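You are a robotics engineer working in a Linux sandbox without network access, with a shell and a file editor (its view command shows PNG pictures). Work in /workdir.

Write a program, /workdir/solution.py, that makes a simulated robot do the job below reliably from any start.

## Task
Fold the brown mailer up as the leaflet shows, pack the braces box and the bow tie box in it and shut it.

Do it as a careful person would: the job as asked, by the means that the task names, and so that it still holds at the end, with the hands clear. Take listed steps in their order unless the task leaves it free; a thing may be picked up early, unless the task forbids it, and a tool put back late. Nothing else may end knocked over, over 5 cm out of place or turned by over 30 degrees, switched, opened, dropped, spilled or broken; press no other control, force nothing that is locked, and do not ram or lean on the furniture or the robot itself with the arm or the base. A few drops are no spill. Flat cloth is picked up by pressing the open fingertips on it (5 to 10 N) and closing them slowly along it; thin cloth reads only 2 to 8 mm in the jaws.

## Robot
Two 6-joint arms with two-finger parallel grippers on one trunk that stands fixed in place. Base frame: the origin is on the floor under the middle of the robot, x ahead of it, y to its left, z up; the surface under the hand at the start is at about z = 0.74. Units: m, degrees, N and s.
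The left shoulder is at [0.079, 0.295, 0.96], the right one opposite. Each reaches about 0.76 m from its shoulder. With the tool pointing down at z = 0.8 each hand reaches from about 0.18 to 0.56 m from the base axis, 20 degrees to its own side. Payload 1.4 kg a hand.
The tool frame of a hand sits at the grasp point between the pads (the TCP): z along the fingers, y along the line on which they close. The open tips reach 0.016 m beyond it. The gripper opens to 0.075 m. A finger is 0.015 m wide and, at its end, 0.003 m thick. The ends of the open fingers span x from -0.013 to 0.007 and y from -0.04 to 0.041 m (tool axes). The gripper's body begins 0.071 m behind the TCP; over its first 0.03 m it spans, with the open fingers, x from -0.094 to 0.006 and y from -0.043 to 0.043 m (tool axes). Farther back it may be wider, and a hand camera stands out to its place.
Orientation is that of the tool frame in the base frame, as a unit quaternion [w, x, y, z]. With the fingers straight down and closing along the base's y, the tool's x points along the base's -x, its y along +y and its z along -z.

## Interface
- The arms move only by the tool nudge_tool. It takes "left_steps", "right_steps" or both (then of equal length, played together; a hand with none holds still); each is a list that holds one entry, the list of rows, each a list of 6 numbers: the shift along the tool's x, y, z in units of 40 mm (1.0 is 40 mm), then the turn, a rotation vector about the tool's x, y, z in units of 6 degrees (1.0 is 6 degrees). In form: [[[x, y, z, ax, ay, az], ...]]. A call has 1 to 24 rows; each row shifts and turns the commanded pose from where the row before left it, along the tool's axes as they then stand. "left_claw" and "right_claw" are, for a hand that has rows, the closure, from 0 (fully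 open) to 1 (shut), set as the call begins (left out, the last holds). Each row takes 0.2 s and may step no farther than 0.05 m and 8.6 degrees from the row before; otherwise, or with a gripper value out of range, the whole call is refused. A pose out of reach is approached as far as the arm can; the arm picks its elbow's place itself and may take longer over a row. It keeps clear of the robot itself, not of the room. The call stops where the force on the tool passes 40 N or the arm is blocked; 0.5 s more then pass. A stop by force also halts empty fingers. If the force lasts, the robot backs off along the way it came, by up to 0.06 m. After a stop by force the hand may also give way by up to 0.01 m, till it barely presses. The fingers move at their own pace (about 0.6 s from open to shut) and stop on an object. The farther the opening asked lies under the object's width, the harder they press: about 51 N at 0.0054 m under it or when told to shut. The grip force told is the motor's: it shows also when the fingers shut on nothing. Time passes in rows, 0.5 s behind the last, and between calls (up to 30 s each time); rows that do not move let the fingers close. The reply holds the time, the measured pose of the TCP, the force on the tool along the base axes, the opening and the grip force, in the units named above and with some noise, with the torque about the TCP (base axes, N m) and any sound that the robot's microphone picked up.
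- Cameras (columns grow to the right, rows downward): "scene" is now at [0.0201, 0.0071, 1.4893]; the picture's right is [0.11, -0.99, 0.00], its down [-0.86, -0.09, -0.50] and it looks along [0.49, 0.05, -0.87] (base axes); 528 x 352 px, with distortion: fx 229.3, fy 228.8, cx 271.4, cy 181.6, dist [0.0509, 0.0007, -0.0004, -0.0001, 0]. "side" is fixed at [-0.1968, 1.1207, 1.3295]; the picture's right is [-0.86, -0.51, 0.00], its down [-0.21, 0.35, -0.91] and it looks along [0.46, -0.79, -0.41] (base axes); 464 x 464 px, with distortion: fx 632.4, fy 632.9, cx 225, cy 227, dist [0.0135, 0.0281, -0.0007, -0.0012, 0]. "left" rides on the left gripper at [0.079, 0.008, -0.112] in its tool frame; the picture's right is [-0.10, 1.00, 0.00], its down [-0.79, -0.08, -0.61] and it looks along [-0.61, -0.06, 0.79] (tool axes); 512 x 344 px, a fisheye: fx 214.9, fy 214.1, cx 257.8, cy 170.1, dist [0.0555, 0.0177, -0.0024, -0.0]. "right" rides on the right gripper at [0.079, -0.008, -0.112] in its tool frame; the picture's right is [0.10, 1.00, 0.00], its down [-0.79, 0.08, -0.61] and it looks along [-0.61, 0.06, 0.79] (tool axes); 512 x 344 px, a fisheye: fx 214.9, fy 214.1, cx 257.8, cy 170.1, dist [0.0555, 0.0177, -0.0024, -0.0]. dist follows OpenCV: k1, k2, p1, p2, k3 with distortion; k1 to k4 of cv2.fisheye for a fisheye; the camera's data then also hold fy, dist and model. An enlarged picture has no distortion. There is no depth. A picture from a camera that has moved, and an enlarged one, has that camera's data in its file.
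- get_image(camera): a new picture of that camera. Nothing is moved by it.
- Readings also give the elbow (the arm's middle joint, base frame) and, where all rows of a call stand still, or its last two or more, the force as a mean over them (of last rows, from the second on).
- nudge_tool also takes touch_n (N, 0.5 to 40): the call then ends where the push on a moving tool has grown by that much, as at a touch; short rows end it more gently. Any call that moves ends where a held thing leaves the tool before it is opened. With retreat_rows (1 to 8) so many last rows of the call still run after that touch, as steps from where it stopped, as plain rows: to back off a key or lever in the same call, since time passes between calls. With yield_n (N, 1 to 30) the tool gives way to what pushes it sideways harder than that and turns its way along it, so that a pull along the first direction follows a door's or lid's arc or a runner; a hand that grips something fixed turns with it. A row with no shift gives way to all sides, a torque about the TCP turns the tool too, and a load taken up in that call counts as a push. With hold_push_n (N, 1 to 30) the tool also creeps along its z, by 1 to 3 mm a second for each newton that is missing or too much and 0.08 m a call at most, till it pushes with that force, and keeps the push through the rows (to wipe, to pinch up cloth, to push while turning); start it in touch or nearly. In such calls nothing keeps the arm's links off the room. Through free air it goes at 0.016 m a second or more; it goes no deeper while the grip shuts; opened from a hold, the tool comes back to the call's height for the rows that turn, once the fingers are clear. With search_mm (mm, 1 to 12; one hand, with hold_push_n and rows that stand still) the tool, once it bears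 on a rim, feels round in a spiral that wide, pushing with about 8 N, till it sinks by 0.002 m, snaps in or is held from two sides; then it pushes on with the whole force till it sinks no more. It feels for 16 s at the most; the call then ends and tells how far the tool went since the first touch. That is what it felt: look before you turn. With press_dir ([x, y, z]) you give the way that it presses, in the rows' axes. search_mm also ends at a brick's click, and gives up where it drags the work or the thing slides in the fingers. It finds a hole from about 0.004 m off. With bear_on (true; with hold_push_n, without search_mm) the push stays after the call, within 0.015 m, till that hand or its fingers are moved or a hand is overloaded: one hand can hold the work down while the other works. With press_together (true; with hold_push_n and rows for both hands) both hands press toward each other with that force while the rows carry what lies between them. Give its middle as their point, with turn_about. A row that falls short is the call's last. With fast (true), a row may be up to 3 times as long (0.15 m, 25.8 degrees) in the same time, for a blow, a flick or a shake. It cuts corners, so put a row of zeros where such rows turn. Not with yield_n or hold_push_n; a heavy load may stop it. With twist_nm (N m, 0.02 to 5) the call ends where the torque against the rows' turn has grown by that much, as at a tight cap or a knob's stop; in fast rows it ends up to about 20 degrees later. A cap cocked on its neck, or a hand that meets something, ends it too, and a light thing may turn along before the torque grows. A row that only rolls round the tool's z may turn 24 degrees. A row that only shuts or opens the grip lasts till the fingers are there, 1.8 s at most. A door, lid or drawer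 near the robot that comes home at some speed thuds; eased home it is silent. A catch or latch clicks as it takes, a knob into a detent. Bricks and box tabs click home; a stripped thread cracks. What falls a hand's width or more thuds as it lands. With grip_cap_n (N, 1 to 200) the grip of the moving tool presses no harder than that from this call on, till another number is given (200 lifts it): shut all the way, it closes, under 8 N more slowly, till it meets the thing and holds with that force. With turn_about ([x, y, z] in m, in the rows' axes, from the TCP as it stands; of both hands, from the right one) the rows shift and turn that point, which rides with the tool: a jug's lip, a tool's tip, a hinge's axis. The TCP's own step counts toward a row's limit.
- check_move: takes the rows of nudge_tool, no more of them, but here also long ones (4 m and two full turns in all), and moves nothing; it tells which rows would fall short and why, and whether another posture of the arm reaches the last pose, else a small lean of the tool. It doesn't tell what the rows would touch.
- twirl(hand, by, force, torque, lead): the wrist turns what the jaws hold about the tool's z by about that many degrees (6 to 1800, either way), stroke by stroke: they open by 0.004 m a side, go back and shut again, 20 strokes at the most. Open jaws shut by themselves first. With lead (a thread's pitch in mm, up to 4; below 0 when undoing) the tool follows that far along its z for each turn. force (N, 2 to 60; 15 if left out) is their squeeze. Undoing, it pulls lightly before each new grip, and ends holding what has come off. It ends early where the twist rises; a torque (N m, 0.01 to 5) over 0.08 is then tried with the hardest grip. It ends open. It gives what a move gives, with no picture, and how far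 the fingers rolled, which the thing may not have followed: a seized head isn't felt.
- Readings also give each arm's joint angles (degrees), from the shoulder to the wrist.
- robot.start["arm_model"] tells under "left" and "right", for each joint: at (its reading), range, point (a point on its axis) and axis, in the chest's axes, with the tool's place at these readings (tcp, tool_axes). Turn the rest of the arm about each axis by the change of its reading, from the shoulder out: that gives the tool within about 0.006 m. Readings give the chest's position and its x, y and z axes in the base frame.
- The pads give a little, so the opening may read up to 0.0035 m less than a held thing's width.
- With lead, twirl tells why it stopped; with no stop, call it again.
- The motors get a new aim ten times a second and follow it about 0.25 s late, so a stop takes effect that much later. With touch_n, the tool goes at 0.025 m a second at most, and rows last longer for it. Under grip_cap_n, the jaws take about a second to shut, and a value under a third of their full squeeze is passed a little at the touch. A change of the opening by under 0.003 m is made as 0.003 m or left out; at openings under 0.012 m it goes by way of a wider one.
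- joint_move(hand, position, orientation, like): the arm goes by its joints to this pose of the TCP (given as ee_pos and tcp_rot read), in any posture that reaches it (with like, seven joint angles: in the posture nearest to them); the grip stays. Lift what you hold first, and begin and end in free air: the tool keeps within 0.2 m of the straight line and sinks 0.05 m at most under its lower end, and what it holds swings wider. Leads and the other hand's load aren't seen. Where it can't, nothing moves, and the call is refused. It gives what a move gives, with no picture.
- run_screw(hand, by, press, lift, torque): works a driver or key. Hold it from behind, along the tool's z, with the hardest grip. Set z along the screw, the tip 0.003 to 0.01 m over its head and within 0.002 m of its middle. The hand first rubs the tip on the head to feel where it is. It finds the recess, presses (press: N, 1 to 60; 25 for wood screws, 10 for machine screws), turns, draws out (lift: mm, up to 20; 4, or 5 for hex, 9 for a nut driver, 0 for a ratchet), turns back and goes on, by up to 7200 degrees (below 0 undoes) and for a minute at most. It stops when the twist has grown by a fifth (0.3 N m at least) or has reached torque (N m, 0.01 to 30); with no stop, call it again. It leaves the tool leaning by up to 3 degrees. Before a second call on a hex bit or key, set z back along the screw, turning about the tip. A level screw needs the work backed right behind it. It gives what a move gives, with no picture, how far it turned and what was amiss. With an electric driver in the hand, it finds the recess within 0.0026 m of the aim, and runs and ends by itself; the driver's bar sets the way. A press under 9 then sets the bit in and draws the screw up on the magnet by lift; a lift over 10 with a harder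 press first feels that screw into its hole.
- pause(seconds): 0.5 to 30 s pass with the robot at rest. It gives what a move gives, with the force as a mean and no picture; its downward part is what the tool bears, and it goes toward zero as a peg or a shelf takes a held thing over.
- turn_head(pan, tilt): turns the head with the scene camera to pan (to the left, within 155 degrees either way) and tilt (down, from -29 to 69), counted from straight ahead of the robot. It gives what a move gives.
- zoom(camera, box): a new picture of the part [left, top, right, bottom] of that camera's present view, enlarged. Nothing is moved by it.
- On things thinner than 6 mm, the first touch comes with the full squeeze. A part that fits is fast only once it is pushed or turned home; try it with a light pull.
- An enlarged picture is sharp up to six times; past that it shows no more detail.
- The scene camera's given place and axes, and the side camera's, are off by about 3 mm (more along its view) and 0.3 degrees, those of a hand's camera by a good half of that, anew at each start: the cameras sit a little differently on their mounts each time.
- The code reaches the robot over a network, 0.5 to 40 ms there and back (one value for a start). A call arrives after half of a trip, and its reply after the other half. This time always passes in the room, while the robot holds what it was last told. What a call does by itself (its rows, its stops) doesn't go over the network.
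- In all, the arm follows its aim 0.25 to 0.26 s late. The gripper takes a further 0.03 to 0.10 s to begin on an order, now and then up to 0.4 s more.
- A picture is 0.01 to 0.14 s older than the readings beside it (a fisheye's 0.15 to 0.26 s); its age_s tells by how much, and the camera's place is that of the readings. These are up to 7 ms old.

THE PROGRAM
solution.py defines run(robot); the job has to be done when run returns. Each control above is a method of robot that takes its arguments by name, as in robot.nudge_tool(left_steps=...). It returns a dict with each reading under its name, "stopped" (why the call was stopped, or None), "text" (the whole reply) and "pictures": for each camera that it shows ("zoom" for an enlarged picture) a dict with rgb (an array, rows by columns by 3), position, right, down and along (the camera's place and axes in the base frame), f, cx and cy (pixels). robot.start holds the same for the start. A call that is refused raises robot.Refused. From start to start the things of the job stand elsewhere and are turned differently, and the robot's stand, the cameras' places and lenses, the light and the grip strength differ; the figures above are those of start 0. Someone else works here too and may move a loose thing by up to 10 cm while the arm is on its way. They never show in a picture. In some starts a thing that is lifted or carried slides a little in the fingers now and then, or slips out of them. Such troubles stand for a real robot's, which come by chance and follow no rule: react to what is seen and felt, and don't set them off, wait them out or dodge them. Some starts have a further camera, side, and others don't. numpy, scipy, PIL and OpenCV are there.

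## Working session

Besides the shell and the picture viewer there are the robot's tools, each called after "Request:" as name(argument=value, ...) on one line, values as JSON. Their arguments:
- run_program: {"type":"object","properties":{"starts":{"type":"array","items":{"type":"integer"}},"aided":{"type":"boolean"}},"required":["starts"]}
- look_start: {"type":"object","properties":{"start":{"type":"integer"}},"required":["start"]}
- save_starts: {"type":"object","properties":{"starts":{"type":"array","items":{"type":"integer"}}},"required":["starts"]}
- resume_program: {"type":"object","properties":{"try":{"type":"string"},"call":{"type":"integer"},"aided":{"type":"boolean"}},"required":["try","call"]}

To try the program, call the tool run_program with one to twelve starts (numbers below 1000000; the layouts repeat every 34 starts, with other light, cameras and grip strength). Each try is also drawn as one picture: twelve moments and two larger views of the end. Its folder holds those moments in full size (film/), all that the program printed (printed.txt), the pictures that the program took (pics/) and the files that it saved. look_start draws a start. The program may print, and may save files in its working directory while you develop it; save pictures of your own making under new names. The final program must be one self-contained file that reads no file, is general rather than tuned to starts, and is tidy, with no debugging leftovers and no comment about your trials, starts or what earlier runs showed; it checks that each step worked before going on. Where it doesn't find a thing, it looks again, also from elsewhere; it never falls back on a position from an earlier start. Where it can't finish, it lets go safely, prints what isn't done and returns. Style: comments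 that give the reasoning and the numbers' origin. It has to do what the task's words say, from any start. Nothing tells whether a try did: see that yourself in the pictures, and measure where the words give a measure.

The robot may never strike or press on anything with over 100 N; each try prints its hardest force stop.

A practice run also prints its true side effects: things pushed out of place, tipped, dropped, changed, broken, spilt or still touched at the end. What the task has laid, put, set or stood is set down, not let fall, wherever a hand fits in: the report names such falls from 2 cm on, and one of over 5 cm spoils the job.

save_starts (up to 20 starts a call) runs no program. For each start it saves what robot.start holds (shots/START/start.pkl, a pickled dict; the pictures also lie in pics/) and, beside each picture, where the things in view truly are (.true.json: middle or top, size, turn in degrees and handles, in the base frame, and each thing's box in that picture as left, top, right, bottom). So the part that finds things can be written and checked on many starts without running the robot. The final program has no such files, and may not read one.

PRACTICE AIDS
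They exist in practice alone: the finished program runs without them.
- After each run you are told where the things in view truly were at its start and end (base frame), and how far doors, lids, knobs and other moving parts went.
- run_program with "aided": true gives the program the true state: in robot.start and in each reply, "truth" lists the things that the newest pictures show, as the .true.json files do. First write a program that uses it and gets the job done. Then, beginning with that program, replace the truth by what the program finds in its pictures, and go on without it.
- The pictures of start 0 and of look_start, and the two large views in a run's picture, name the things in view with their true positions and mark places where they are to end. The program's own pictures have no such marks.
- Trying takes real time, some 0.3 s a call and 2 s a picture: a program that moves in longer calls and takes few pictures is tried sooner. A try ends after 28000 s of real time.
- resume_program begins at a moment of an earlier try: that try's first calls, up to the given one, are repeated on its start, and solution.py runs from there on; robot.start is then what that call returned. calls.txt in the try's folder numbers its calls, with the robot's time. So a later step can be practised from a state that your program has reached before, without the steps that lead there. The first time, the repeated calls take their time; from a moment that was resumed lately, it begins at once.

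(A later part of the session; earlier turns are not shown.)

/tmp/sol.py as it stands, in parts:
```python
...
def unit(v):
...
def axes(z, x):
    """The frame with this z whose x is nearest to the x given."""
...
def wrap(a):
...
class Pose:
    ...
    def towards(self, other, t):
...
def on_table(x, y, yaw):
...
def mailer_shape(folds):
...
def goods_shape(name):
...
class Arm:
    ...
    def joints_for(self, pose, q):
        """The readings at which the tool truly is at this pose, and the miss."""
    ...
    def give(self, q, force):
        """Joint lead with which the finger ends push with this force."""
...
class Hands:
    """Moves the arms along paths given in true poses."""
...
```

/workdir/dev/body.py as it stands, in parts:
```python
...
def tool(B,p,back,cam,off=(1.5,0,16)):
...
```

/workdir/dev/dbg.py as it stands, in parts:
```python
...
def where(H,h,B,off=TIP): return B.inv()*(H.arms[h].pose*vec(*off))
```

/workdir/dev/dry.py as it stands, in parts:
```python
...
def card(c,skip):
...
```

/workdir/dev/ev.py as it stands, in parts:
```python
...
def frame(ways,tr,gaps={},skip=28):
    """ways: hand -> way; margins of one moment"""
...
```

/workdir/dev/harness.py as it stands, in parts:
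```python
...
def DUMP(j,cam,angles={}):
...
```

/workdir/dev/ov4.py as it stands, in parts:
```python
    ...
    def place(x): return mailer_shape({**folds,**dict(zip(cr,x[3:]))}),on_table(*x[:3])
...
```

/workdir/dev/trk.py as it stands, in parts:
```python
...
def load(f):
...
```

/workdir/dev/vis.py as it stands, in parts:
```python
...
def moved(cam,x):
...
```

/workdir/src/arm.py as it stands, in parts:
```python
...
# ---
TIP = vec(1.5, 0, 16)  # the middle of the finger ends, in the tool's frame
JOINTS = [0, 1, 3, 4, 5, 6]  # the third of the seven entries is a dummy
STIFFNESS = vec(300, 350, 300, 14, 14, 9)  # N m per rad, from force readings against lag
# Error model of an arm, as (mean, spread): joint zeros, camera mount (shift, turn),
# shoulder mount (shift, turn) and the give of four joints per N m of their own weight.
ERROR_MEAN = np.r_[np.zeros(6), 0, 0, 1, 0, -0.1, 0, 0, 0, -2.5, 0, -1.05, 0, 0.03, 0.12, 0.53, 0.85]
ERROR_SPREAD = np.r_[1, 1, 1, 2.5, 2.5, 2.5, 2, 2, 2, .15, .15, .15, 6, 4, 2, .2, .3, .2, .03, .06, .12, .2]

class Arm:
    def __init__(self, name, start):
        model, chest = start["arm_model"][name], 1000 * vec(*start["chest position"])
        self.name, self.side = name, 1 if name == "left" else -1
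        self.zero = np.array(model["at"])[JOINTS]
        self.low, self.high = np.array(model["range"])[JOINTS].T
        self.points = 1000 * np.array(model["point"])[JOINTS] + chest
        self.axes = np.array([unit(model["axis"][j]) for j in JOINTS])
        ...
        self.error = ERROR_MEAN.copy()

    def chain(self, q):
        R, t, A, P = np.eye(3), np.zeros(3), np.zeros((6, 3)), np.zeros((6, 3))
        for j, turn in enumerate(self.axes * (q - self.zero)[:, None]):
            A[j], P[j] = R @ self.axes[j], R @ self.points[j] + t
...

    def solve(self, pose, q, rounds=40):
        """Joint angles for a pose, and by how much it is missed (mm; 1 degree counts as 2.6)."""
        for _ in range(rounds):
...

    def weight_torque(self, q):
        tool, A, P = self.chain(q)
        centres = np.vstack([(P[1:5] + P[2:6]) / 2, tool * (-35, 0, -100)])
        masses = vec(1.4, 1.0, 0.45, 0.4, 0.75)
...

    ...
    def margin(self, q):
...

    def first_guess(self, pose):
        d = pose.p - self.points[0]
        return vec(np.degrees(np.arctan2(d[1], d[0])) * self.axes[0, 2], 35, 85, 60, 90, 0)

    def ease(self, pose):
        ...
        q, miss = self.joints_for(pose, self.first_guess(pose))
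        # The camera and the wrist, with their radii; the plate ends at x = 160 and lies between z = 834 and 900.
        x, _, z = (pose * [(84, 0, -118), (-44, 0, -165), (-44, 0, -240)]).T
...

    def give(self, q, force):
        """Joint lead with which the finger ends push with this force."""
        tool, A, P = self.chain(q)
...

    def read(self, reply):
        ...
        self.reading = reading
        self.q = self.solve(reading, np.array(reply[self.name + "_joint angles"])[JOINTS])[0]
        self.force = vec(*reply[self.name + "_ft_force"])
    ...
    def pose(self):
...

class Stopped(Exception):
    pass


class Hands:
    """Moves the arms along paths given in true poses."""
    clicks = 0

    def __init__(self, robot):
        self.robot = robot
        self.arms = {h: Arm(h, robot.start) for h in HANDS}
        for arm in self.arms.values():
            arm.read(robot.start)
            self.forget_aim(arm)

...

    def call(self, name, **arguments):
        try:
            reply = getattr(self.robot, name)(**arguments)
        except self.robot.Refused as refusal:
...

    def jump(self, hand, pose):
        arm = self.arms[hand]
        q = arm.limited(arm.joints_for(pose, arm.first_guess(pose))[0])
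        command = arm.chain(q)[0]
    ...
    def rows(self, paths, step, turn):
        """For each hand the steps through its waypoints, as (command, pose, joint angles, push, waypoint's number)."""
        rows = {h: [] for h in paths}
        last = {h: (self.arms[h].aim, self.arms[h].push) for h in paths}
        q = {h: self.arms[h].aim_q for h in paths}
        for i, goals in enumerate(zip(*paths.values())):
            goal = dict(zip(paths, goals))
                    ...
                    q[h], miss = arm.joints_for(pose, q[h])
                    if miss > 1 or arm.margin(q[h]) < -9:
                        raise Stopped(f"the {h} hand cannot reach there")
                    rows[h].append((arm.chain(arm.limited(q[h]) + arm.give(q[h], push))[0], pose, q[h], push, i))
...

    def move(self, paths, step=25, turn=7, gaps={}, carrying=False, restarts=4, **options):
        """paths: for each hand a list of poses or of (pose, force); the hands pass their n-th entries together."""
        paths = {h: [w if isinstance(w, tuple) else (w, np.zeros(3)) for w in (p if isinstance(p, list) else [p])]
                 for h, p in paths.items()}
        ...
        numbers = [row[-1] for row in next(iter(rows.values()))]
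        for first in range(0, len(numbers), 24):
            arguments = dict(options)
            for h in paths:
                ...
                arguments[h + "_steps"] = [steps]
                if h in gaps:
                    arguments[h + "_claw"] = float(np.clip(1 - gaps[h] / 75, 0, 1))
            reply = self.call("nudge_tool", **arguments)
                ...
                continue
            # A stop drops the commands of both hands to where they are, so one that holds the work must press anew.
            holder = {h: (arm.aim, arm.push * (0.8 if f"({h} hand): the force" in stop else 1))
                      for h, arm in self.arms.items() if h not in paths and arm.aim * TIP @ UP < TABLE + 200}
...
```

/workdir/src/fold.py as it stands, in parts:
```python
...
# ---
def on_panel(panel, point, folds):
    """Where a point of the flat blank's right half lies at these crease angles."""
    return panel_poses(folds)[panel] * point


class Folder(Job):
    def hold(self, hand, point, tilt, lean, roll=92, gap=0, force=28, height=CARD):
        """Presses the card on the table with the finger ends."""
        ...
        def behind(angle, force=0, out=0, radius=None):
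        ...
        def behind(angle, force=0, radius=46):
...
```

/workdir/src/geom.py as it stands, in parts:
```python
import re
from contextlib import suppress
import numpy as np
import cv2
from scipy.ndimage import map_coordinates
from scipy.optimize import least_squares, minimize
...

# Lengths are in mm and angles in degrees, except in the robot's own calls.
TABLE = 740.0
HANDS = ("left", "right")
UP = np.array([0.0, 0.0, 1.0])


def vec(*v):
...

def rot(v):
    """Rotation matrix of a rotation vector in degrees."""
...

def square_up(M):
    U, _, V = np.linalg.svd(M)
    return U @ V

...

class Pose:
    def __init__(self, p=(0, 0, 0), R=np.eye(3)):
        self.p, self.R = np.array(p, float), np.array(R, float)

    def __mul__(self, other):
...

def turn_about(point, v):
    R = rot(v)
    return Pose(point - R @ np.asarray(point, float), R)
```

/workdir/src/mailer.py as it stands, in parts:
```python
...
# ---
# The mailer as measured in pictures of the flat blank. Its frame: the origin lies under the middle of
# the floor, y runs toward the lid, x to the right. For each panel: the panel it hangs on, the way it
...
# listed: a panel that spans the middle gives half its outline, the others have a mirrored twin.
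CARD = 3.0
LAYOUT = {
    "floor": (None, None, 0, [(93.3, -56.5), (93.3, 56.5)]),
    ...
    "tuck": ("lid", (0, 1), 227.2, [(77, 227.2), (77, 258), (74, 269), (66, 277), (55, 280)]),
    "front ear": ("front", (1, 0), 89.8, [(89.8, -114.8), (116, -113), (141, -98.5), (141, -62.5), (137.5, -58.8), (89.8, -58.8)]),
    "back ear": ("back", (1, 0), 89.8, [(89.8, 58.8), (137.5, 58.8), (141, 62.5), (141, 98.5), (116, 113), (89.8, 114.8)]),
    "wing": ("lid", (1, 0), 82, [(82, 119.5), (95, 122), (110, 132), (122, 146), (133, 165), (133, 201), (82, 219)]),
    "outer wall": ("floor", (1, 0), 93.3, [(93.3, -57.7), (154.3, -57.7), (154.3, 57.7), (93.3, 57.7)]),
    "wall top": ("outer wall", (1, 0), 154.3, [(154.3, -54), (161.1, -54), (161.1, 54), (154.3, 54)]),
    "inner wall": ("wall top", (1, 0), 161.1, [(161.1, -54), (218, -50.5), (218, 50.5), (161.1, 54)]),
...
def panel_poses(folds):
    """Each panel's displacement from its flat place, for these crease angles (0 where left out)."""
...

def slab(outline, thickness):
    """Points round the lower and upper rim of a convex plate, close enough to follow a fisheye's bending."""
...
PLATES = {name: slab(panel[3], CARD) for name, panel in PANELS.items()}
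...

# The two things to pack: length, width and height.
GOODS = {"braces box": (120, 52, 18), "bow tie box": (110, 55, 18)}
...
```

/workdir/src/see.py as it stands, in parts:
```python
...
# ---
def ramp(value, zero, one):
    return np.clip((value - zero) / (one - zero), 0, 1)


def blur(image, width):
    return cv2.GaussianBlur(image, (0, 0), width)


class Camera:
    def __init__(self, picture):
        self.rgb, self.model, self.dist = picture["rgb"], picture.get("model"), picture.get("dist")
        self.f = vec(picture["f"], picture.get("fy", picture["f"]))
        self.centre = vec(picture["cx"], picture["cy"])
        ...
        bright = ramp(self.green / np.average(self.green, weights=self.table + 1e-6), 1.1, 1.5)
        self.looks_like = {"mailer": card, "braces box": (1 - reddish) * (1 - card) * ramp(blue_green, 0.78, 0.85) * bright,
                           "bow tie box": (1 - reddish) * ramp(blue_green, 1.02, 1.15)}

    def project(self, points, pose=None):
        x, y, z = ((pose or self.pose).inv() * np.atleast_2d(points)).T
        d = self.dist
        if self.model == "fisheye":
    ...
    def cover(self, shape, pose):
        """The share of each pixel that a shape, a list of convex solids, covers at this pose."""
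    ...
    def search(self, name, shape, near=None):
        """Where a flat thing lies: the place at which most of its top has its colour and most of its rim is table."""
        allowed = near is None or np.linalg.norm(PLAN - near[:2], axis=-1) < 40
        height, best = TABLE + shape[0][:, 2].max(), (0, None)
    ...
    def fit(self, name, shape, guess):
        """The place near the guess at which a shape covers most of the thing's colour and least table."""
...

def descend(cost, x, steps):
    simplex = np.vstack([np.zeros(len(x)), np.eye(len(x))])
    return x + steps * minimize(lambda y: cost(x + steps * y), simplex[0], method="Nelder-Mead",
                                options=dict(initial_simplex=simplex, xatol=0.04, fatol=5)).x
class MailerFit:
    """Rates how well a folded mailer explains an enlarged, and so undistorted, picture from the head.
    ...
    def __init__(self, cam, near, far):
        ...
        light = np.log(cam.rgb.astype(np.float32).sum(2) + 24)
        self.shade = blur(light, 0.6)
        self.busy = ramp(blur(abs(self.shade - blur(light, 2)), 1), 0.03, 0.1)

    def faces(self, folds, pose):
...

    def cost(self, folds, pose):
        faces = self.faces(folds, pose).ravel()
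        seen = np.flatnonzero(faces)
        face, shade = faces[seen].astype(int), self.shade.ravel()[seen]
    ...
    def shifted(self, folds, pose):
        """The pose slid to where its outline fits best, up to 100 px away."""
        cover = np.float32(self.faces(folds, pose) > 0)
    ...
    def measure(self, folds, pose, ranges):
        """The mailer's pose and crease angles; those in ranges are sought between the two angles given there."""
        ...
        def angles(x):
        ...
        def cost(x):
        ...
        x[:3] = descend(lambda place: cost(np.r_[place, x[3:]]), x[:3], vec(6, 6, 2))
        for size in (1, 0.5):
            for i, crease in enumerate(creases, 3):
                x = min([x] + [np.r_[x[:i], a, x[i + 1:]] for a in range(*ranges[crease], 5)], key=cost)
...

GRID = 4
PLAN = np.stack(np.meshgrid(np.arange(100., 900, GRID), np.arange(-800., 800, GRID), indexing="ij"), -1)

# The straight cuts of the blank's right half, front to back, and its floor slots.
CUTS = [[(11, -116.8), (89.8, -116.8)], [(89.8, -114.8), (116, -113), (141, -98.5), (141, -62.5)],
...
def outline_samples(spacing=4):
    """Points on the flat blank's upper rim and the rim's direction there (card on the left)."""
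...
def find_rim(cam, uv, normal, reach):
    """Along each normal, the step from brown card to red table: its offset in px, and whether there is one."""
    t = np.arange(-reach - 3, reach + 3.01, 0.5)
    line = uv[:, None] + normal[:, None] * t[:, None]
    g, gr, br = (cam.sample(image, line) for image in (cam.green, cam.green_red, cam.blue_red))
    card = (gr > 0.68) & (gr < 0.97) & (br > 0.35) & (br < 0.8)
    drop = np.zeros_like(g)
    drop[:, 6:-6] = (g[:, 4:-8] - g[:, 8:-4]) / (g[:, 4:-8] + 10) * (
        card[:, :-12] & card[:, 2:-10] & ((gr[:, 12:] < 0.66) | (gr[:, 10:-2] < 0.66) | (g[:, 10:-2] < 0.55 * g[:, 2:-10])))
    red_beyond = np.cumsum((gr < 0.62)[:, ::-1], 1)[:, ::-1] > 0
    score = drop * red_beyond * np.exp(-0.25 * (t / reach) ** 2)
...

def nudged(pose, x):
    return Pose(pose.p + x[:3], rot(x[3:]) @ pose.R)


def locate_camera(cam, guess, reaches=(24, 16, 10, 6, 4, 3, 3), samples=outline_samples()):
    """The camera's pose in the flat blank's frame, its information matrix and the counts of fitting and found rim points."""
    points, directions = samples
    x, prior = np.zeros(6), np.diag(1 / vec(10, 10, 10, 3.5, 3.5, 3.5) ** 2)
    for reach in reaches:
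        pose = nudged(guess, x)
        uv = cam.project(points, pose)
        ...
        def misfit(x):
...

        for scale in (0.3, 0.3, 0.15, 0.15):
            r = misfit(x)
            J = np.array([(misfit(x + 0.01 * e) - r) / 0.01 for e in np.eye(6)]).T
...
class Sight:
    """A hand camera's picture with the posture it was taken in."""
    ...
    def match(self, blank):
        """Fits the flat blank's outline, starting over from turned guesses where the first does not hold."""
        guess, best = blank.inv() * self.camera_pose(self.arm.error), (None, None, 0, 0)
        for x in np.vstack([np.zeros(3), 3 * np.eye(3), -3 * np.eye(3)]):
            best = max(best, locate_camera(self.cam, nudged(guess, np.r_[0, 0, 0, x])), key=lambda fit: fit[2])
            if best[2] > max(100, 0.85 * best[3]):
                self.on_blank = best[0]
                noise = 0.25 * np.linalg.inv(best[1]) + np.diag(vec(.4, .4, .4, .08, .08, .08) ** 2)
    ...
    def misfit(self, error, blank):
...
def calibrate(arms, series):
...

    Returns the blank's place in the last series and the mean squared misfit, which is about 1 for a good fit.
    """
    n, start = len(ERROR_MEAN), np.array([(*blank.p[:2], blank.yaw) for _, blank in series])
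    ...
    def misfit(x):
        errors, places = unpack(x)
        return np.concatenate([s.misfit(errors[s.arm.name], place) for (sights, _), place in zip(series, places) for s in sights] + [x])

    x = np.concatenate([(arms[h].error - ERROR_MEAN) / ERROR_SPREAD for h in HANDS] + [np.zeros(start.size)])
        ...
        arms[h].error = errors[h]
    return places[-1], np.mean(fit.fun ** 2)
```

```bash
cd /workdir; python3 - <<'E'
def edit(path, *pairs):
    s=open(path).read()
    for a,b in pairs:
        assert s.count(a)==1,(path,s.count(a),a[:70])
        s=s.replace(a,b)
    open(path,'w').write(s)

edit('src/geom.py',
('import re\nfrom contextlib import suppress\nimport numpy as np\nimport cv2\n',
'''"""Folds a roll-end mailer from its flat blank, packs two boxes in it and shuts it.

The head's camera finds the blank and the goods. The arms' readings are off by degrees, while the folds need the
fingers to within a few millimetres, so both arms are first calibrated with the flat blank as their target. The goods
are moved aside and the blank is slid to where both arms reach all of it. Then come the leaflet's steps in its order:
front and back wall, ears, side walls, wings and tuck flap; the goods go in and the lid is shut. After each step the
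head looks at the result, and a step that did not hold is repeated.

Two things shape every fold. The blank weighs next to nothing, so one hand always holds it while the other folds.
And card springs back: a crease is elastic for its first 20 degrees, and keeps about 0.68 of the rest once it has been
held for some 7 s. A flap that is to stay square is therefore bent to about 20 + 90 / 0.68 = 150 degrees.

Lengths are in mm, angles in degrees and forces in N, except in the robot's own calls.
"""
import re
from contextlib import suppress

import cv2
import numpy as np
'''),
('''# Lengths are in mm and angles in degrees, except in the robot's own calls.
TABLE = 740.0
HANDS = ("left", "right")
UP = np.array([0.0, 0.0, 1.0])

''','''TABLE = 740.0  # the height of the table's top, as given with the robot
HANDS = ("left", "right")
UP = np.array([0.0, 0.0, 1.0])


# ---------------------------------------------------------------- Geometry

'''),
('''def rot(v):''','''def ramp(value, zero, one):
    """A soft threshold: runs from 0 to 1 between the two values."""
    return np.clip((value - zero) / (one - zero), 0, 1)


def rot(v):'''),
('''def square_up(M):
''','''def square_up(M):
    """The rotation nearest to a matrix whose entries were rounded."""
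'''),
('''class Pose:
''','''class Pose:
    """A rigid frame. Multiplying by another chains the two; multiplying by points carries them out of the frame."""

'''),
('''def turn_about(point, v):
''','''def turn_about(point, v):
    """The displacement that turns things about this point by the rotation vector v."""
'''))

edit('src/mailer.py',
('''# The mailer as measured''','''# ---------------------------------------------------------------- The mailer and the goods

# The mailer as measured'''),
('''    "front ear": ("front", (1, 0), 89.8, [(89.8, -114.8), (116, -113), (141, -98.5), (141, -62.5), (137.5, -58.8), (89.8, -58.8)]),
    "back ear": ("back", (1, 0), 89.8, [(89.8, 58.8), (137.5, 58.8), (141, 62.5), (141, 98.5), (116, 113), (89.8, 114.8)]),
''','''    "front ear": ("front", (1, 0), 89.8,
                  [(89.8, -114.8), (116, -113), (141, -98.5), (141, -62.5), (137.5, -58.8), (89.8, -58.8)]),
    "back ear": ("back", (1, 0), 89.8,
                 [(89.8, 58.8), (137.5, 58.8), (141, 62.5), (141, 98.5), (116, 113), (89.8, 114.8)]),
'''),
('''CARD = 3.0
''','''CARD = 3.0  # the card's thickness
RIM = 64.0  # the height of the finished walls: 61 mm on top of the floor
'''),
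('''def slab(outline''','''def on_panel(panel, point, folds):
    """Where a point of the flat blank lies at these crease angles."""
    return panel_poses(folds)[panel] * point


def slab(outline'''),
('''# The two things to pack: length, width and height.''','''# The two things to pack, with length, width and height as measured in pictures. Side by side they would leave the
# fingers no room, but stacked they are only 36 mm high. The longer one goes in first.'''))

edit('src/arm.py',
('''TIP = vec(1.5, 0, 16)  # the middle of the finger ends, in the tool's frame
JOINTS = [0, 1, 3, 4, 5, 6]  # the third of the seven entries is a dummy
STIFFNESS = vec(300, 350, 300, 14, 14, 9)  # N m per rad, from force readings against lag
# Error model of an arm, as (mean, spread): joint zeros, camera mount (shift, turn),
# shoulder mount (shift, turn) and the give of four joints per N m of their own weight.
''','''# ---------------------------------------------------------------- The arms

TIP = vec(1.5, 0, 16)  # the middle of the finger ends in the tool's frame: they reach 16 mm beyond the TCP
JOINTS = [0, 1, 3, 4, 5, 6]  # the third of the seven entries is a dummy
STIFFNESS = vec(300, 350, 300, 14, 14, 9)  # N m per rad: each joint's torque over its lag behind the command
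# What an arm's readings leave out: six joint zeros, the camera's mount (shift, turn), the shoulder's mount (shift,
# turn) and the give of four joints per N m of weight. The means are the sag of this make of arm; the spreads add up
# to the errors stated for the tool (2 to 6 degrees) and the cameras (2 mm, 0.15 degrees).
'''),
('''class Arm:
''','''class Arm:
    """One arm's kinematics. q always means joint angles as they are read; poses are true ones unless said otherwise."""

'''),
('''    def chain(self, q):
''','''    def chain(self, q):
        """The tool's pose as the robot would read it, with each joint's axis and a point on it."""
'''),
('''"""Joint angles for a pose, and by how much it is missed (mm; 1 degree counts as 2.6)."""''',
 '''"""Inverts chain by damped steps from q. Also gives the miss in mm, with turns counted at a lever of 150 mm."""'''),
('''    def weight_torque(self, q):
''','''    def weight_torque(self, q):
        """What the links' weight puts on joints 2 to 5. Rough masses (kg) do, since the give per N m is fitted."""
'''),
('''    def first_guess(self, pose):
''','''    def first_guess(self, pose):
        """The elbow-up posture of the start, swung round toward the pose."""
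'''),
('''        # The camera and the wrist, with their radii; the plate ends at x = 160 and lies between z = 834 and 900.''',
 '''        # Three balls stand for the camera and the wrist; the plate ends at x = 160 and lies between z = 834 and 900.'''),
('''"""Joint lead with which the finger ends push with this force."""''',
 '''"""By how much the command must lead the soft joints for the finger ends to push with this force."""'''),
('''        self.q = self.solve(reading''','''        # The joint angles come in tenths of a degree; the pose is finer.
        self.q = self.solve(reading'''),
('''class Stopped(Exception):
    pass
''','''class Stopped(Exception):
    """A move or a step could not be carried through."""
'''),
('''    """Moves the arms along paths given in true poses."""
    clicks = 0

    def __init__(self, robot):
        self.robot = robot
''','''    """Moves the arms along paths given in true poses.

    The force readings carry up to 15 N of friction, far more than folding takes. So forces are not regulated but
    set, by leading the command. Each arm keeps its aim (the true pose wanted), its push and the command that gives both.
    """

    def __init__(self, robot):
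        self.robot, self.clicks = robot, 0
'''),
('''    def call(self, name, **arguments):
''','''    def call(self, name, **arguments):
        """Calls the robot, takes its readings and counts the clicks heard."""
'''),
('''    def jump(self, hand, pose):
''','''    def jump(self, hand, pose):
        """A move by the joints, for long ways through free air."""
'''),
('''        """For each hand the steps through its waypoints, as (command, pose, joint angles, push, waypoint's number)."""
''','''        """For each hand the steps through its waypoints, as (command, pose, joint angles, push, waypoint's number).

        The finger ends go in straight lines. A row changes the push by 3 N at most, which keeps the lead's share of it small.
        """
'''),
('''                    if miss > 1 or arm.margin(q[h]) < -9:
''','''                    if miss > 1 or arm.margin(q[h]) < -9:  # a slant that is off by more would spoil the work
'''),
('''    def move(self, paths, step=25, turn=7, gaps={}, carrying=False, restarts=4, **options):
        """paths: for each hand a list of poses or of (pose, force); the hands pass their n-th entries together."""
''','''    def move(self, paths, step=25, turn=7, gaps=None, carrying=False, restarts=4, **options):
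        """Follows, for each hand, a list of poses or of (pose, force); the hands pass their n-th entries together.

        step and turn are the most per row (the robot allows 50 mm and 8.6 degrees), gaps the openings of the jaws.
        """
'''),
('''        for first in range(0, len(numbers), 24):
''','''        for first in range(0, len(numbers), 24):  # a call takes 24 rows, in units of 40 mm and 6 degrees
'''),
('''                if h in gaps:
''','''                if gaps and h in gaps:
'''),
('''so one that holds the work must press anew.
''','''so one that is down holding the work must
            # press anew, a fifth more gently if its own force was the cause.
'''))

edit('src/see.py',
('''def ramp(value, zero, one):
    return np.clip((value - zero) / (one - zero), 0, 1)


''','''# ---------------------------------------------------------------- Seeing

# The plan view of the table in which things are sought: cells of 4 mm, about a pixel of the head's camera.
GRID = 4
PLAN = np.stack(np.meshgrid(np.arange(100., 900, GRID), np.arange(-800., 800, GRID), indexing="ij"), -1)


'''),
('''GRID = 4
PLAN = np.stack(np.meshgrid(np.arange(100., 900, GRID), np.arange(-800., 800, GRID), indexing="ij"), -1)

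# The straight cuts''','''# ---------------------------------------------------------------- Calibration on the flat blank

# The straight cuts'''),
('''class Camera:
''','''class Camera:
    """A picture with its camera's data, and for each pixel how much it looks like the table and like each thing."""

'''),
('''        self.looks_like = {"mailer": card, "braces box": (1 - reddish) * (1 - card) * ramp(blue_green, 0.78, 0.85) * bright,
''','''        self.looks_like = {"mailer": card,
                           "braces box": (1 - reddish) * (1 - card) * ramp(blue_green, 0.78, 0.85) * bright,
'''),
('''    def project(self, points, pose=None):
''','''    def project(self, points, pose=None):
        """Pixels of points in the base frame, by OpenCV's two lens models."""
'''),
('''        """Where a flat thing lies: the place at which most of its top has its colour and most of its rim is table."""
''','''        """The score (0 to 1) and pose at which most of a flat thing's top has its colour and most of its rim is table.

        The rim is a band from 4 to 20 mm round it, which rules out patches of the leaflet. With near, only places
        within 40 mm of that point count.
        """
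'''),
('''def descend(cost, x, steps):
''','''def descend(cost, x, steps):
    """The nearby minimum of a cost counted in pixels, which has no useful gradient; steps are the first strides."""
'''),
('''        self.shade = blur(light, 0.6)
''','''        self.shade = blur(light, 0.6)
        # Grain changes the light by under 3 percent from pixel to pixel, the corrugation by 10 or more.
'''),
('''    def cost(self, folds, pose):
''','''    def cost(self, folds, pose):
        """Sums over the pixels covered; one that is 20 percent off its panel's mean light counts half."""
'''),
('''"""The pose slid to where its outline fits best, up to 100 px away."""''',
 '''"""The pose slid to where its outline fits best, up to 100 px (over 10 cm) away, in case it has been moved."""'''),
('''        for size in (1, 0.5):
''','''        # A flap can look alike at two angles, so each crease is scanned over its range before all are refined together.
        for size in (1, 0.5):
'''),
('''    """Along each normal, the step from brown card to red table: its offset in px, and whether there is one."""
''','''    """Along each normal, the step from brown card to red table: its offset in px, and whether there is one.

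    The line is sampled every half pixel. A step counts where the light drops by a tenth, with the card's colour 2 and
    3 px before it and the table's, or deep shadow, as far behind. Its place is the middle of the steepest fall.
    """
'''),
('''    drop = np.zeros_like(g)
    drop[:, 6:-6] = (g[:, 4:-8] - g[:, 8:-4]) / (g[:, 4:-8] + 10) * (
        card[:, :-12] & card[:, 2:-10] & ((gr[:, 12:] < 0.66) | (gr[:, 10:-2] < 0.66) | (g[:, 10:-2] < 0.55 * g[:, 2:-10])))
''','''    card_before = card[:, :-12] & card[:, 2:-10]
    table_behind = (gr[:, 12:] < 0.66) | (gr[:, 10:-2] < 0.66) | (g[:, 10:-2] < 0.55 * g[:, 2:-10])
    drop = np.zeros_like(g)
    drop[:, 6:-6] = (g[:, 4:-8] - g[:, 8:-4]) / (g[:, 4:-8] + 10) * (card_before & table_behind)
'''),
('''def nudged(pose, x):
''','''RIM_SAMPLES = outline_samples()


def nudged(pose, x):
    """The pose shifted by x[:3] and turned in its place by x[3:]."""
'''),
('''def locate_camera(cam, guess, reaches=(24, 16, 10, 6, 4, 3, 3), samples=outline_samples()):
    """The camera's pose in the flat blank's frame, its information matrix and the counts of fitting and found rim points."""
    points, directions = samples
''','''def locate_camera(cam, guess):
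    """The camera's pose in the flat blank's frame, its information matrix and the counts of fitting and found rim points.

    The guess is good to some 10 mm and 3.5 degrees. The search begins 24 px wide, which covers 6 degrees at this
    focal length, and narrows as the fit settles.
    """
    points, directions = RIM_SAMPLES
'''),
('''    for reach in reaches:
''','''    for reach in (24, 16, 10, 6, 4, 3, 3):
'''),
('''        for scale in (0.3, 0.3, 0.15, 0.15):
''','''        for scale in (0.3, 0.3, 0.15, 0.15):  # Gauss-Newton steps that weigh outliers down more and more
'''),
('''        """Fits the flat blank's outline, starting over from turned guesses where the first does not hold."""
''','''        """Fits the flat blank's outline, starting over from turned guesses where the first does not hold.

        A true fit brings nearly all rim points within a pixel. They are good to half a pixel each, and the arm's
        play adds 0.4 mm and 0.08 degrees to the noise of the whole.
        """
'''),
('''        return np.concatenate([s.misfit(errors[s.arm.name], place) for (sights, _), place in zip(series, places) for s in sights] + [x])
''','''        seen = [s.misfit(errors[s.arm.name], place) for (sights, _), place in zip(series, places) for s in sights]
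        return np.concatenate(seen + [x])  # x is scaled by the spreads, so it serves as its own prior
'''),
('''    Returns the blank's place in the last series and the mean squared misfit, which is about 1 for a good fit.
''','''    The two arms share each place of the blank, which makes them agree with each other. Returns the last place.
'''),
('''    return places[-1], np.mean(fit.fun ** 2)''','''    log('  misfit', np.mean(fit.fun ** 2).round(2))  # DEV
    return places[-1]'''))
E
grep -n 'np.linalg.norm(P\|locate_camera\|calibrate(' dev/*.py | cut -c1-110 | head; python3 - <<'E'
import json; d=json.load(open('/workdir/runs/101_start40/pics/'+sorted(__import__('os').listdir('/workdir/runs/101_start40/pics'))[2])) if 0 else None
import pickle,sys
sys.path[:0]=['/workdir/src','/workdir/dev']
d=pickle.load(open('/workdir/runs/101_start40/d_006.pkl','rb')); print(d['rgb'].shape,d['f'],np.linalg.norm(d['pose'].p-d['box'].p)/d['f'][0],'mm/px')
E
```

```text
dev/base.py:128:        c=s.cams[cam]; u,v=project(c,P)[0]; r=rad*c['f']/np.linalg.norm(P-c['position']); H,W=
dev/c5.py:17:        t=time.time(); B2,cost=calibrate(arms,S['left'][:n]+S['right'][:n],B); o=[]
dev/dbg.py:42:            c=s.cams[cam]; u,v=c.project(P)[0]; r=rad*c.f[0]/np.linalg.norm(P-c.pose.p); H,W=c.r
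dev/dbg.py:74:        B,cost=calibrate(H.arms,S,B); log('cal',len(S),cost,B.p,B.yaw)
dev/harness.py:38:    s=J.hand_view(hand); c=s.cam; P=J.box*vec(*P); u,v=c.project(P)[0]; r=rad*c.f[0]/np.linaTraceback (most recent call last):
  File "<stdin>", line 4, in <module>
NameError: name 'np' is not defined
```

```bash
cd /workdir; python3 - <<'E'
import pickle,sys,numpy as np
sys.path[:0]=['/workdir/src','/workdir/dev']
d=pickle.load(open('/workdir/runs/101_start40/d_006.pkl','rb')); print(d['rgb'].shape,d['f'],np.linalg.norm(d['pose'].p-d['box'].p)/d['f'][0],'mm/px')
E
cat > src/job.py <<'E'
from see import *
# ---
# ---------------------------------------------------------------- Finding things and moving them about

SIDE = {"left": -1, "right": 1}  # the sign of each hand's side along the mailer's x; along the base's y it is the opposite
OTHER = {"left": "right", "right": "left"}
DOWN = np.diag([-1.0, 1.0, -1.0])  # fingers straight down, closing along the base's y
BALANCE = Pose((0, 45, 0))  # the point of the flat blank about which it needs least room to turn
# Where a finger may press on the blank's right half, at least 25 mm inside its outline.
FINGER_SPOTS = [(0, -80), (60, -85), (110, -80), (50, 0), (100, 0), (140, 0), (185, 0), (50, 85), (110, 80), (0, 150),
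                (50, 150), (100, 175), (40, 200), (40, 245)]
# The angles between which each kind of crease can stand once the hands have left it.
CREASE_RANGES = {"front": (0, 110), "back": (0, 110), "lid": (-70, 92), "tuck": (-10, 87), "ear": (-60, 110),
                 "wing": (-20, 94), "outer wall": (0, 100), "wall top": (0, 100), "inner wall": (0, 110)}
# How far ahead of the robot the floor's middle lies for each kind of work, with the lid away from the robot. The
# wrists reach behind the back wall only up to 380 mm and round the lid up to 400 mm, while work on the front wall
# needs 440 mm to keep them off the robot's own plate.
AHEAD = {"back": 372, "side": 378, "lid": 384, "front": 440}


def plan_cells(points):
    """The cells of PLAN under these points, as (column, row)."""
    return np.round((points[:, :2] - PLAN[0, 0]) / GRID).astype(np.int32)[:, ::-1].copy()


class Job:
    """What is known of the table: the mailer's pose (box) and crease angles (folds), and the poses of the goods."""

    def __init__(self, robot):
        self.hands = Hands(robot)
        self.arms = self.hands.arms
        self.box, self.folds, self.locked, self.goods = None, {}, set(), {}
        self.free = self.near = self.far = None  # the free part of the table: its cells, and its extent along x
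        self.wide = self.view = None  # the head's last whole picture, and its last enlarged one of the mailer
        self.scene_error, self.series = Pose(), []

    # ---- Moving a hand

    def go(self, hand, *ways, gap=None, **options):
        return self.hands.move({hand: list(ways)}, gaps=None if gap is None else {hand: gap}, **options)

    def wait(self, seconds):
        self.hands.call("pause", seconds=seconds)

    def rest(self, *hands):
        """Takes hands out to the side, clear of the work and of the head's view of it."""
        for hand in hands or HANDS:
            self.hands.jump(hand, self.leaning(hand, vec(300, -440 * SIDE[hand], 1000), 20))

    def leaning(self, hand, tip, lean):
        """The pose with the finger ends at this place in which the tool leans toward its own shoulder."""
        away = tip - self.arms[hand].points[0]
        R = rot(np.degrees(np.arctan2(away[1], away[0])) * UP) @ rot((0, -lean, 0)) @ DOWN
        return Pose(tip - R @ TIP, R)

    def way(self, hand, point, tilt=0, lean=0, yaw=0, roll=0, push=(0, 0, 0), finger=0):
        """A waypoint (pose, force) in the mailer's frame, given for the right hand and mirrored for the left.

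        The tool stands on the point with its camera toward the robot. It then rolls about itself, leans toward the
        robot, tilts toward its own side and swings round toward the robot by yaw. finger is how far outward of the
        middle of the jaws the spot lies that is put on the point. These four angles are everywhere chosen to keep
        the gripper's body clear of the card and of the other hand, and the wrist's joints inside their limits.
        """
        s = SIDE[hand]
        upright = axes(-UP, (s * sin(roll), -cos(roll), 0))
        R = self.box.R @ rot(-s * yaw * UP) @ rot((0, s * tilt, 0)) @ rot((lean, 0, 0)) @ upright
        tip = self.box * (vec(*point) * (s, 1, 1))
        return Pose(tip - R @ (TIP - (0, s * finger, 0)), R), self.box.R @ (vec(*push) * (s, 1, 1))

    def staging(self, hand, pose, back, up, out):
        """Poses in free air: behind and above this one, ahead or back where the arm is most at ease, then outward."""
        poses = [(pose * Pose((0, 0, -back))).shifted((ahead, 0, up)) for ahead in (0, up / 2, -up / 2)]
        above = max(poses, key=lambda p: min(self.arms[hand].ease(p), 20))
        return [above] + [above.shifted((0, -out * SIDE[hand], 0))] * (out > 0)

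    def approach(self, hand, way, gap=0, back=50, up=60, out=0):
        """Brings a hand from its rest to a waypoint, from behind and above, and the last 10 mm along its fingers."""
        *nearer, first = self.staging(hand, way[0], back, up, out)
        if abs(self.arms[hand].gap - gap) > 20:
            self.go(hand, self.arms[hand].aim, gap=gap, grip_cap_n=200)
        self.hands.jump(hand, first)
        self.go(hand, *nearer, way[0] * Pose((0, 0, -10)), way, gap=gap, grip_cap_n=200)

    def withdraw(self, hand, back=50, up=60, out=0):
        """Takes the push off, backs out along the fingers and goes to rest."""
        pose = self.arms[hand].aim
        self.go(hand, pose, pose * Pose((0, 0, -back)), *self.staging(hand, pose, back, up, out))
        self.rest(hand)

    # ---- Looking

    def scene(self, around=None, radius=0):
        """A picture from the head, enlarged to this radius around a point if one is given."""
        if around is None:
            self.wide = cam = Camera(self.hands.call("get_image", camera="scene")["pictures"]["scene"])
        else:
            (u, v), (rows, columns) = self.wide.project(around)[0], self.wide.green.shape
            r = radius * self.wide.f[0] / np.linalg.norm(around - self.wide.pose.p)
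            window = np.clip([u - 1.3 * r, v - r, u + 1.3 * r, v + r], 0, [columns, rows] * 2)
            cam = Camera(self.hands.call("zoom", camera="scene", box=window.tolist())["pictures"]["zoom"])
        cam.pose = self.scene_error * cam.pose
        return cam

    def hand_view(self, hand):
        self.wait(0.5)  # a fisheye's picture is up to 0.26 s old, so the arm must have stood that long
        return Sight(self.arms[hand], self.hands.call("get_image", camera=hand)["pictures"][hand])

    def look_ahead(self):
        self.hands.call("turn_head", pan=0, tilt=60)
        self.scene()

    def glances(self):
        """Pictures from the head: straight ahead, then to either side with that side's hand drawn in."""
        yield self.scene()
        for hand in HANDS:
            self.hands.jump(hand, self.leaning(hand, vec(280, -230 * SIDE[hand], 1040), 20))
            self.hands.call("turn_head", pan=-30 * SIDE[hand], tilt=52)
            cam = self.scene()
            self.rest(hand)
            self.look_ahead()
            yield cam

    def locate(self, name, shape):
        """Where a thing lies on the table.

        The score is the product of two shares, so 0.45 means two thirds of the top and of the rim, and 0.25 half
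        of each. A sighting between the two is taken only after the other views have shown nothing better.
        """
        sightings = []
        for cam in self.glances():
            sightings.append((*cam.search(name, shape), cam))
            log('  locate', name, round(sightings[-1][0], 2), sightings[-1][1] and sightings[-1][1].p)  # DEV
            if sightings[-1][0] > 0.45:
                break
        score, pose, cam = max(sightings, key=lambda sighting: sighting[0])
        if score < 0.25:
            raise Stopped(f"the {name} is nowhere to be seen on the table")
        return cam.fit(name, shape, pose)

    def find_blank(self):
        self.box = self.locate("mailer", mailer_shape({}))
        self.track()

    def find_goods(self, name):
        self.goods[name] = self.locate(name, goods_shape(name))

    def track(self, *creases):
        """Measures where the mailer is now, and the angles of the creases named."""
        self.view = cam = self.scene(self.box * (0, 50, 30), 250)
        ranges = {c: next(r for name, r in CREASE_RANGES.items() if c.endswith(name)) for c in creases
                  if not ("wall" in c and c.split()[0] in self.locked)}
        self.box, angles = MailerFit(cam, self.near, self.far).measure(self.folds, self.box, ranges)
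        self.folds.update(angles)
        DUMP(self, cam, angles)  # DEV

    def survey(self):
        """Finds the blank, the goods and the free part of the table, from its front edge to the leaflet."""
        self.rest()
        self.look_ahead()
        self.box = self.locate("mailer", mailer_shape({}))
        for name in GOODS:
            self.find_goods(name)
        cam = self.wide
        things = [cam.cover(mailer_shape({}), self.box)] + [cam.cover(goods_shape(n), p) for n, p in self.goods.items()]
        free = cam.plan(np.maximum(cam.table, cv2.dilate(sum(things), np.ones((7, 7)))), TABLE) > 0.5
        self.free = cv2.morphologyEx(free.astype(np.uint8), cv2.MORPH_OPEN, np.ones((5, 5)))
        # Percentiles, since the blank may overhang the edge, and the leaflet takes up only part of the blank's width.
        x, y = PLAN.transpose(2, 0, 1)
        self.near = np.percentile(np.where(self.free, x, 1000).min(0)[abs(y[0]) < 400], 70)
        self.far = np.percentile(np.where(self.free, x, 0).max(0)[abs(y[0]) < 260], 10)
        log('  near', self.near, 'far', self.far)  # DEV
        self.track()

    def lies_at(self, goal, distance=12, angle=4):
        off = goal.inv() * self.box
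        return np.hypot(*off.p[:2]) < distance and abs(off.yaw) < angle

    # ---- Calibrating

    def viewpoints(self, arm, count):
        """Poses 110 mm over the blank from which the hand's camera sees it, as unlike in their joints as can be."""
        found = []
        for dx, dy in ((-60, 60), (40, 60), (-60, -40), (40, -40), (0, 0)):
            for yaw in range(-160, 161, 40):
                for tilt in ((0, 0, 0), (0, 35, 0), (35, 0, 0), (-35, 0, 0), (0, -25, 0)):
                    pose = Pose(self.box.p + (dx, dy * arm.side, 110), rot(yaw * UP) @ DOWN @ rot(tilt))
                    eye, sight = pose * (79, 0, -112), pose.R @ (-0.61, 0, 0.79)  # the camera's mount, as given
                    spot = eye + sight * (TABLE - eye[2]) / min(sight[2], -0.01)
                    aimed = sight[2] < -0.55 and np.linalg.norm(spot - self.box * (0, 30, 0)) < 120
                    # The errors are still unknown, so the wrist stays 80 mm from the plate and 8 degrees from its limits.
                    if aimed and (pose * (-44, 0, -190))[0] > 240 and arm.ease(pose) > 8:
                        found.append((arm.joints_for(pose, arm.first_guess(pose))[0], pose))
        if len(found) < count:
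            raise Stopped(f"the {arm.name} hand cannot get a view of the blank")
        spread = np.array([q for q, _ in found]) * (2, 2, 2, 1, 1, 0.5)  # the big joints move the tool most
        chosen = [np.linalg.norm(spread - spread.mean(0), axis=1).argmin()]
        while len(chosen) < count:
            chosen.append(np.linalg.norm(spread[:, None] - spread[chosen], axis=2).min(1).argmax())
        return [found[i][1] for i in sorted(chosen, key=lambda i: found[i][0][5])]

    def calibrate(self):
        """Measures the arms' errors with the flat blank as the target, and ties the head's camera to them.

        Each picture gives 6 numbers, so four of the eight are the least for an arm's 22 unknowns. A series counts
        only if the blank lay still throughout.
        """
        for _ in range(3):
            sights, before = [], self.box
            for hand, arm in self.arms.items():
                for pose in self.viewpoints(arm, 8):
                    self.hands.jump(hand, pose)
                    sight = self.hand_view(hand)
                    if sight.match(self.box):
                        sights.append(sight)
                self.rest(hand)
            self.find_blank()
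            counts = [sum(sight.arm is arm for sight in sights) for arm in self.arms.values()]
            log('  sights', counts)  # DEV
            if self.lies_at(before, 4, 1.5) and min(counts) >= 4:
                break
        else:
            raise Stopped("the hands' cameras did not get a steady view of the blank")
        self.series.append((sights, self.box))
        box = calibrate(self.arms, self.series)
        log('  cal', [len(s) for s, _ in self.series], box.p, box.yaw, T())  # DEV
        shift, self.box = box * self.box.inv(), box
        self.scene_error, self.goods = shift * self.scene_error, {n: shift * p for n, p in self.goods.items()}
        self.rest()

    # ---- Sliding things about

    def slide(self, strokes):
        """Presses each hand's finger ends on the first of its points and draws them through the others.

        Card grips the fingers no better than it grips the table (both about 0.45), so it follows them only by
        some 70 percent, and pressing harder than 6 N merely jams the leaning tool.
        """
        def way(hand, point, lift=0, push=(0, 0, 0)):
            reach = np.linalg.norm((point - self.arms[hand].points[0])[:2])
            lean = np.interp(reach, (510, 620, 650), (25, 45, 50))  # the farther off, the more, to keep the elbow bent
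            return self.leaning(hand, point + lift * UP, lean), vec(*push)

        for hand, points in strokes.items():
            self.hands.jump(hand, way(hand, points[0], 110)[0])
        self.hands.move({h: way(h, p[0], 12) for h, p in strokes.items()}, gaps=dict.fromkeys(strokes, 0))
        with suppress(Stopped):  # a jam only ends the stroke early
            self.hands.move({h: [way(h, p[0]), way(h, p[0], 0, -6 * UP)]
                             + [way(h, b, 0, 6 * (0.45 * unit(b - a + 1e-6) - UP)) for a, b in zip(p, p[1:])]
                             for h, p in strokes.items()}, step=10)
        self.hands.move({h: [self.arms[h].pose.shifted(z * UP) for z in (15, 110)] for h in strokes}, step=40)
        self.rest(*strokes)

    def can_slide(self, hand, points):
        """Which of these paths (paths by points by 3) a hand can follow with its tool leaning by 25 degrees.

        The camera then trails the fingers by 150 mm and must clear the robot's plate; the fingers must be over the table.
        """
        away = (points - self.arms[hand].points[0])[..., :2]
        reach = np.linalg.norm(away, axis=-1)
        camera_x = points[..., 0] - 150 * away[..., 0] / reach
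        return ((reach > 240) & (reach < 535) & (camera_x > 185) & (points[..., 0] > self.near + 15)).all(-1)

    def blank_strokes(self, goal):
        """The two fingers' paths that bring the blank farthest toward the goal, or one finger's where two cannot reach.

        A stroke may overshoot by a third, as the card lags by that much. Fingers far apart turn the blank best, and
        the grippers need 150 mm between them.
        """
        spots = np.array([(s * x, y, CARD) for x, y in FINGER_SPOTS for s in (1, -1)])
        here, there = self.box * BALANCE, goal * BALANCE
        best = 0, None
        for share in (1.35, 1, 0.7, 0.5, 0.35, 0.2):
            paths = np.stack([here.towards(there, t) * BALANCE.inv() * spots for t in np.linspace(0, share, 7)], 1)
            left, right = paths[self.can_slide("left", paths)], paths[self.can_slide("right", paths)]
            apart = left[:, None] - right
            span = np.linalg.norm(apart[:, :, 0], axis=-1)
            score = share * np.minimum(span, 330) * (apart[..., 1].min(-1) > 150)
            if score.size and score.max() > best[0]:
                i, j = np.unravel_index(score.argmax(), score.shape)
                best = score.max(), {"left": left[i], "right": right[j]}
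        if best[1]:
            return best[1]
        paths = np.stack([here.shifted(t * (there.p - here.p)) * BALANCE.inv() * spots for t in np.linspace(0, 1, 4)], 1)
        for hand in HANDS:
            usable = paths[self.can_slide(hand, paths)]
            if len(usable):
                return {hand: min(usable, key=lambda path: np.linalg.norm(path[0] - here.p))}
        raise Stopped("the blank lies out of reach")

    def work_place(self, most=420):
        """The flat blank's place: its front wall (117 mm) on the table, its tuck flap (280 mm) short of the leaflet.

        The arms can work on it from 330 to 420 mm ahead.
        """
        return on_table(np.clip(min(max(self.near + 115, AHEAD["back"]), self.far - 292), 330, most), 0, -90)

    def place_blank(self):
        """Slides the blank until it lies within 22 mm and 8 degrees of its place, from where a side flap can be taken."""
        goal = self.work_place()
        for _ in range(16):
            if self.lies_at(goal, 22, 8):
                return
            self.slide(self.blank_strokes(goal))
            self.find_blank()
        raise Stopped("the blank could not be slid to the working place")

    def draw_nearer(self, name):
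        """Drags a box that lies too far off for a grasp, by a spot on its top 20 mm inside the nearest edges."""
        pose, (length, width, height) = self.goods[name], GOODS[name]
        hand = "left" if pose.p[1] > 0 else "right"
        inside = vec(length / 2 - 20, width / 2 - 20)
        top = pose * (*np.clip((pose.inv() * self.arms[hand].points[0])[:2], -inside, inside), height)
        way = vec(420, -370 * SIDE[hand], top[2]) - top  # toward the middle of this hand's reach, beside the work
        self.slide({hand: [top, top + unit(way) * min(110, np.linalg.norm(way))]})
        self.find_goods(name)

    # ---- Carrying the goods

    def plan_carry(self, name, routes):
        """The easiest (hand, grasp in the box's frame, route) for the first route that can be followed, or None.

        A route is a list of the box's poses. The jaws close across its width with their ends 5 mm above its underside,
        and it may go either end first. A lean of 15 degrees, which is preferred, keeps the wrist mid-range.
        """
        pose = self.goods[name]
        grasps = []
        for hand, arm in self.arms.items():
            for flip in (0, 180):
                for lean in (15, 0, 28, -15, 38, -28):
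                    R = rot(flip * UP) @ rot((0, -lean, 0)) @ DOWN
                    grasp = Pose(5 * UP - R @ TIP, R)
                    ease = min(arm.ease((pose * grasp).shifted(z * UP)) for z in (0, 80))
                    if ease > 3:
                        grasps.append((min(ease, 15), lean, hand, grasp))
        for route in routes:
            rated = []
            for turned in (route, [stop * Pose(R=rot(180 * UP)) for stop in route]):
                stops = [pose.towards(turned[0], t) for t in (0.25, 0.5, 0.75)] + turned
                for ease, lean, hand, grasp in grasps:
                    least = min(ease, *[self.arms[hand].ease(stop * grasp) for stop in stops])
                    rated.append((least - abs(lean - 15) / 20, hand, grasp, turned))
            best = max(rated, key=lambda r: r[0], default=[0])
            if best[0] > 1:
                return best[1:]
        return None

    def holds(self, hand, name):
        """Whether the jaws read the box's width, less the 1.5 mm that the pads give."""
        return abs(self.arms[hand].gap - GOODS[name][1] + 1.5) < 5

    def pick(self, name, routes):
        """Grasps a box so that it can go along one of the routes, and returns that plan.

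        The open jaws leave only 10 mm a side, so the hand's own camera checks the box from 80 mm above. Where it
        is not within 15 mm and 10 degrees of its place, it has been moved and the head looks for it anew.
        """
        for _ in range(5):
            plan = self.plan_carry(name, routes)
            if not plan:
                self.draw_nearer(name)
                continue
            hand, grasp, _ = plan
            before = self.goods[name]
            self.hands.jump(hand, (before * grasp).shifted(80 * UP))
            self.go(hand, self.arms[hand].aim, gap=75)
            cam = self.hand_view(hand).cam
            score, pose = cam.search(name, goods_shape(name), before.p)
            off = before.inv() * cam.fit(name, goods_shape(name), pose or before)
            log('  near by', name, round(score, 2), off.p, round(off.yaw))  # DEV
            if abs(wrap(off.yaw)) > 90:
                off = off * Pose(R=rot(180 * UP))
            if score > 0.25 and np.linalg.norm(off.p) < 15 and abs(off.yaw) < 10:
                pose = before * off * grasp
                self.go(hand, pose.shifted(25 * UP))
                self.go(hand, pose, step=6, touch_n=10)
                self.go(hand, self.arms[hand].aim, gap=0, grip_cap_n=20)  # ample for a small carton, and does not dent it
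                log('  gap', self.arms[hand].gap)  # DEV
                if self.holds(hand, name):
                    return plan
                self.go(hand, self.arms[hand].aim, gap=75)
                self.go(hand, pose.shifted(80 * UP))
            self.rest(hand)
            self.find_goods(name)
        raise Stopped(f"the {name} could not be picked up")

    def carry(self, hand, name, *ways, **options):
        """Moves a box in the jaws; false where it was lost or met something."""
        return not self.go(hand, *ways, carrying=True, **options)["stopped"] and self.holds(hand, name)

    def lower(self, hand, name):
        """Sets a box that is still in the jaws down where it is."""
        arm = self.arms[hand]
        if self.holds(hand, name):
            self.go(hand, arm.aim.shifted((TABLE - (arm.aim * TIP)[2]) * UP), step=5, touch_n=6)

    def parking_spots(self, name):
        """Places for a box beside the work, nearest first; none if it has 20 mm of room where it is.

        Taken are the blank's way to its place, the other box, and the work itself: the flaps reach 218 mm to each
        side, and the hand that scoops them up some 90 mm more.
        """
        goal = self.work_place()
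        taken = (self.free == 0).astype(np.uint8)
        taken[(abs(PLAN[..., 1]) < 310) & (PLAN[..., 0] < goal.p[0] + 300)] = 1
        solids = [(self.box * BALANCE).towards(goal * BALANCE, t) * BALANCE.inv() * plate
                  for t in np.linspace(0, 1, 12) for plate in PLATES.values()]
        for solid in solids + [p * goods_shape(n)[0] for n, p in self.goods.items() if n != name]:
            cv2.fillConvexPoly(taken, cv2.convexHull(plan_cells(solid)), 1)
        room = GRID * cv2.distanceTransform(1 - taken, cv2.DIST_L2, 5)

        def clearance(pose):
            cells = plan_cells(pose * goods_shape(name)[0])
            return room[cells[:, 1].clip(0, len(room) - 1), cells[:, 0].clip(0, room.shape[1] - 1)].min()

        here = self.goods[name]
        if clearance(here) > 20:
            return []
        # Each mm of room short of 35 weighs as much as 20 mm of way, so that a box once parked stays parked.
        spots = [on_table(x, y, 0) for x in range(310, 500, 30) for y in range(-560, 561, 15)]
        spots.sort(key=lambda p: np.linalg.norm(p.p - here.p) + 20 * max(0, 35 - clearance(p)))
        return spots[:12]

    def park(self, name):
        """Moves a box out of the way, only 14 mm above the table, so that it cannot fall far if it slips."""
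        for _ in range(4):
            self.find_goods(name)
            spots = self.parking_spots(name)
            if not spots:
                return
            hand, grasp, (_, target) = self.pick(name, [[spot.shifted(80 * UP), spot] for spot in spots])
            arm = self.arms[hand]
            if self.carry(hand, name, arm.aim.shifted(14 * UP), (target * grasp).shifted(14 * UP), step=20):
                self.go(hand, (target * grasp, -2 * UP), step=5)
            else:
                self.lower(hand, name)
            self.go(hand, arm.aim, gap=75)
            self.go(hand, arm.aim.shifted(80 * UP))
            self.rest(hand)
        raise Stopped(f"the {name} could not be put out of the way")

    def keep_clear(self):
        """Parks a box anew where someone has moved it, by more than the head's few pixels of doubt."""
        for name, before in list(self.goods.items()):
            self.find_goods(name)
            if np.linalg.norm(self.goods[name].p - before.p) > 25:
                self.park(name)
E
```

```text
(354, 528, 3) [588.7 588.7] 1.4572107460498214 mm/px
```

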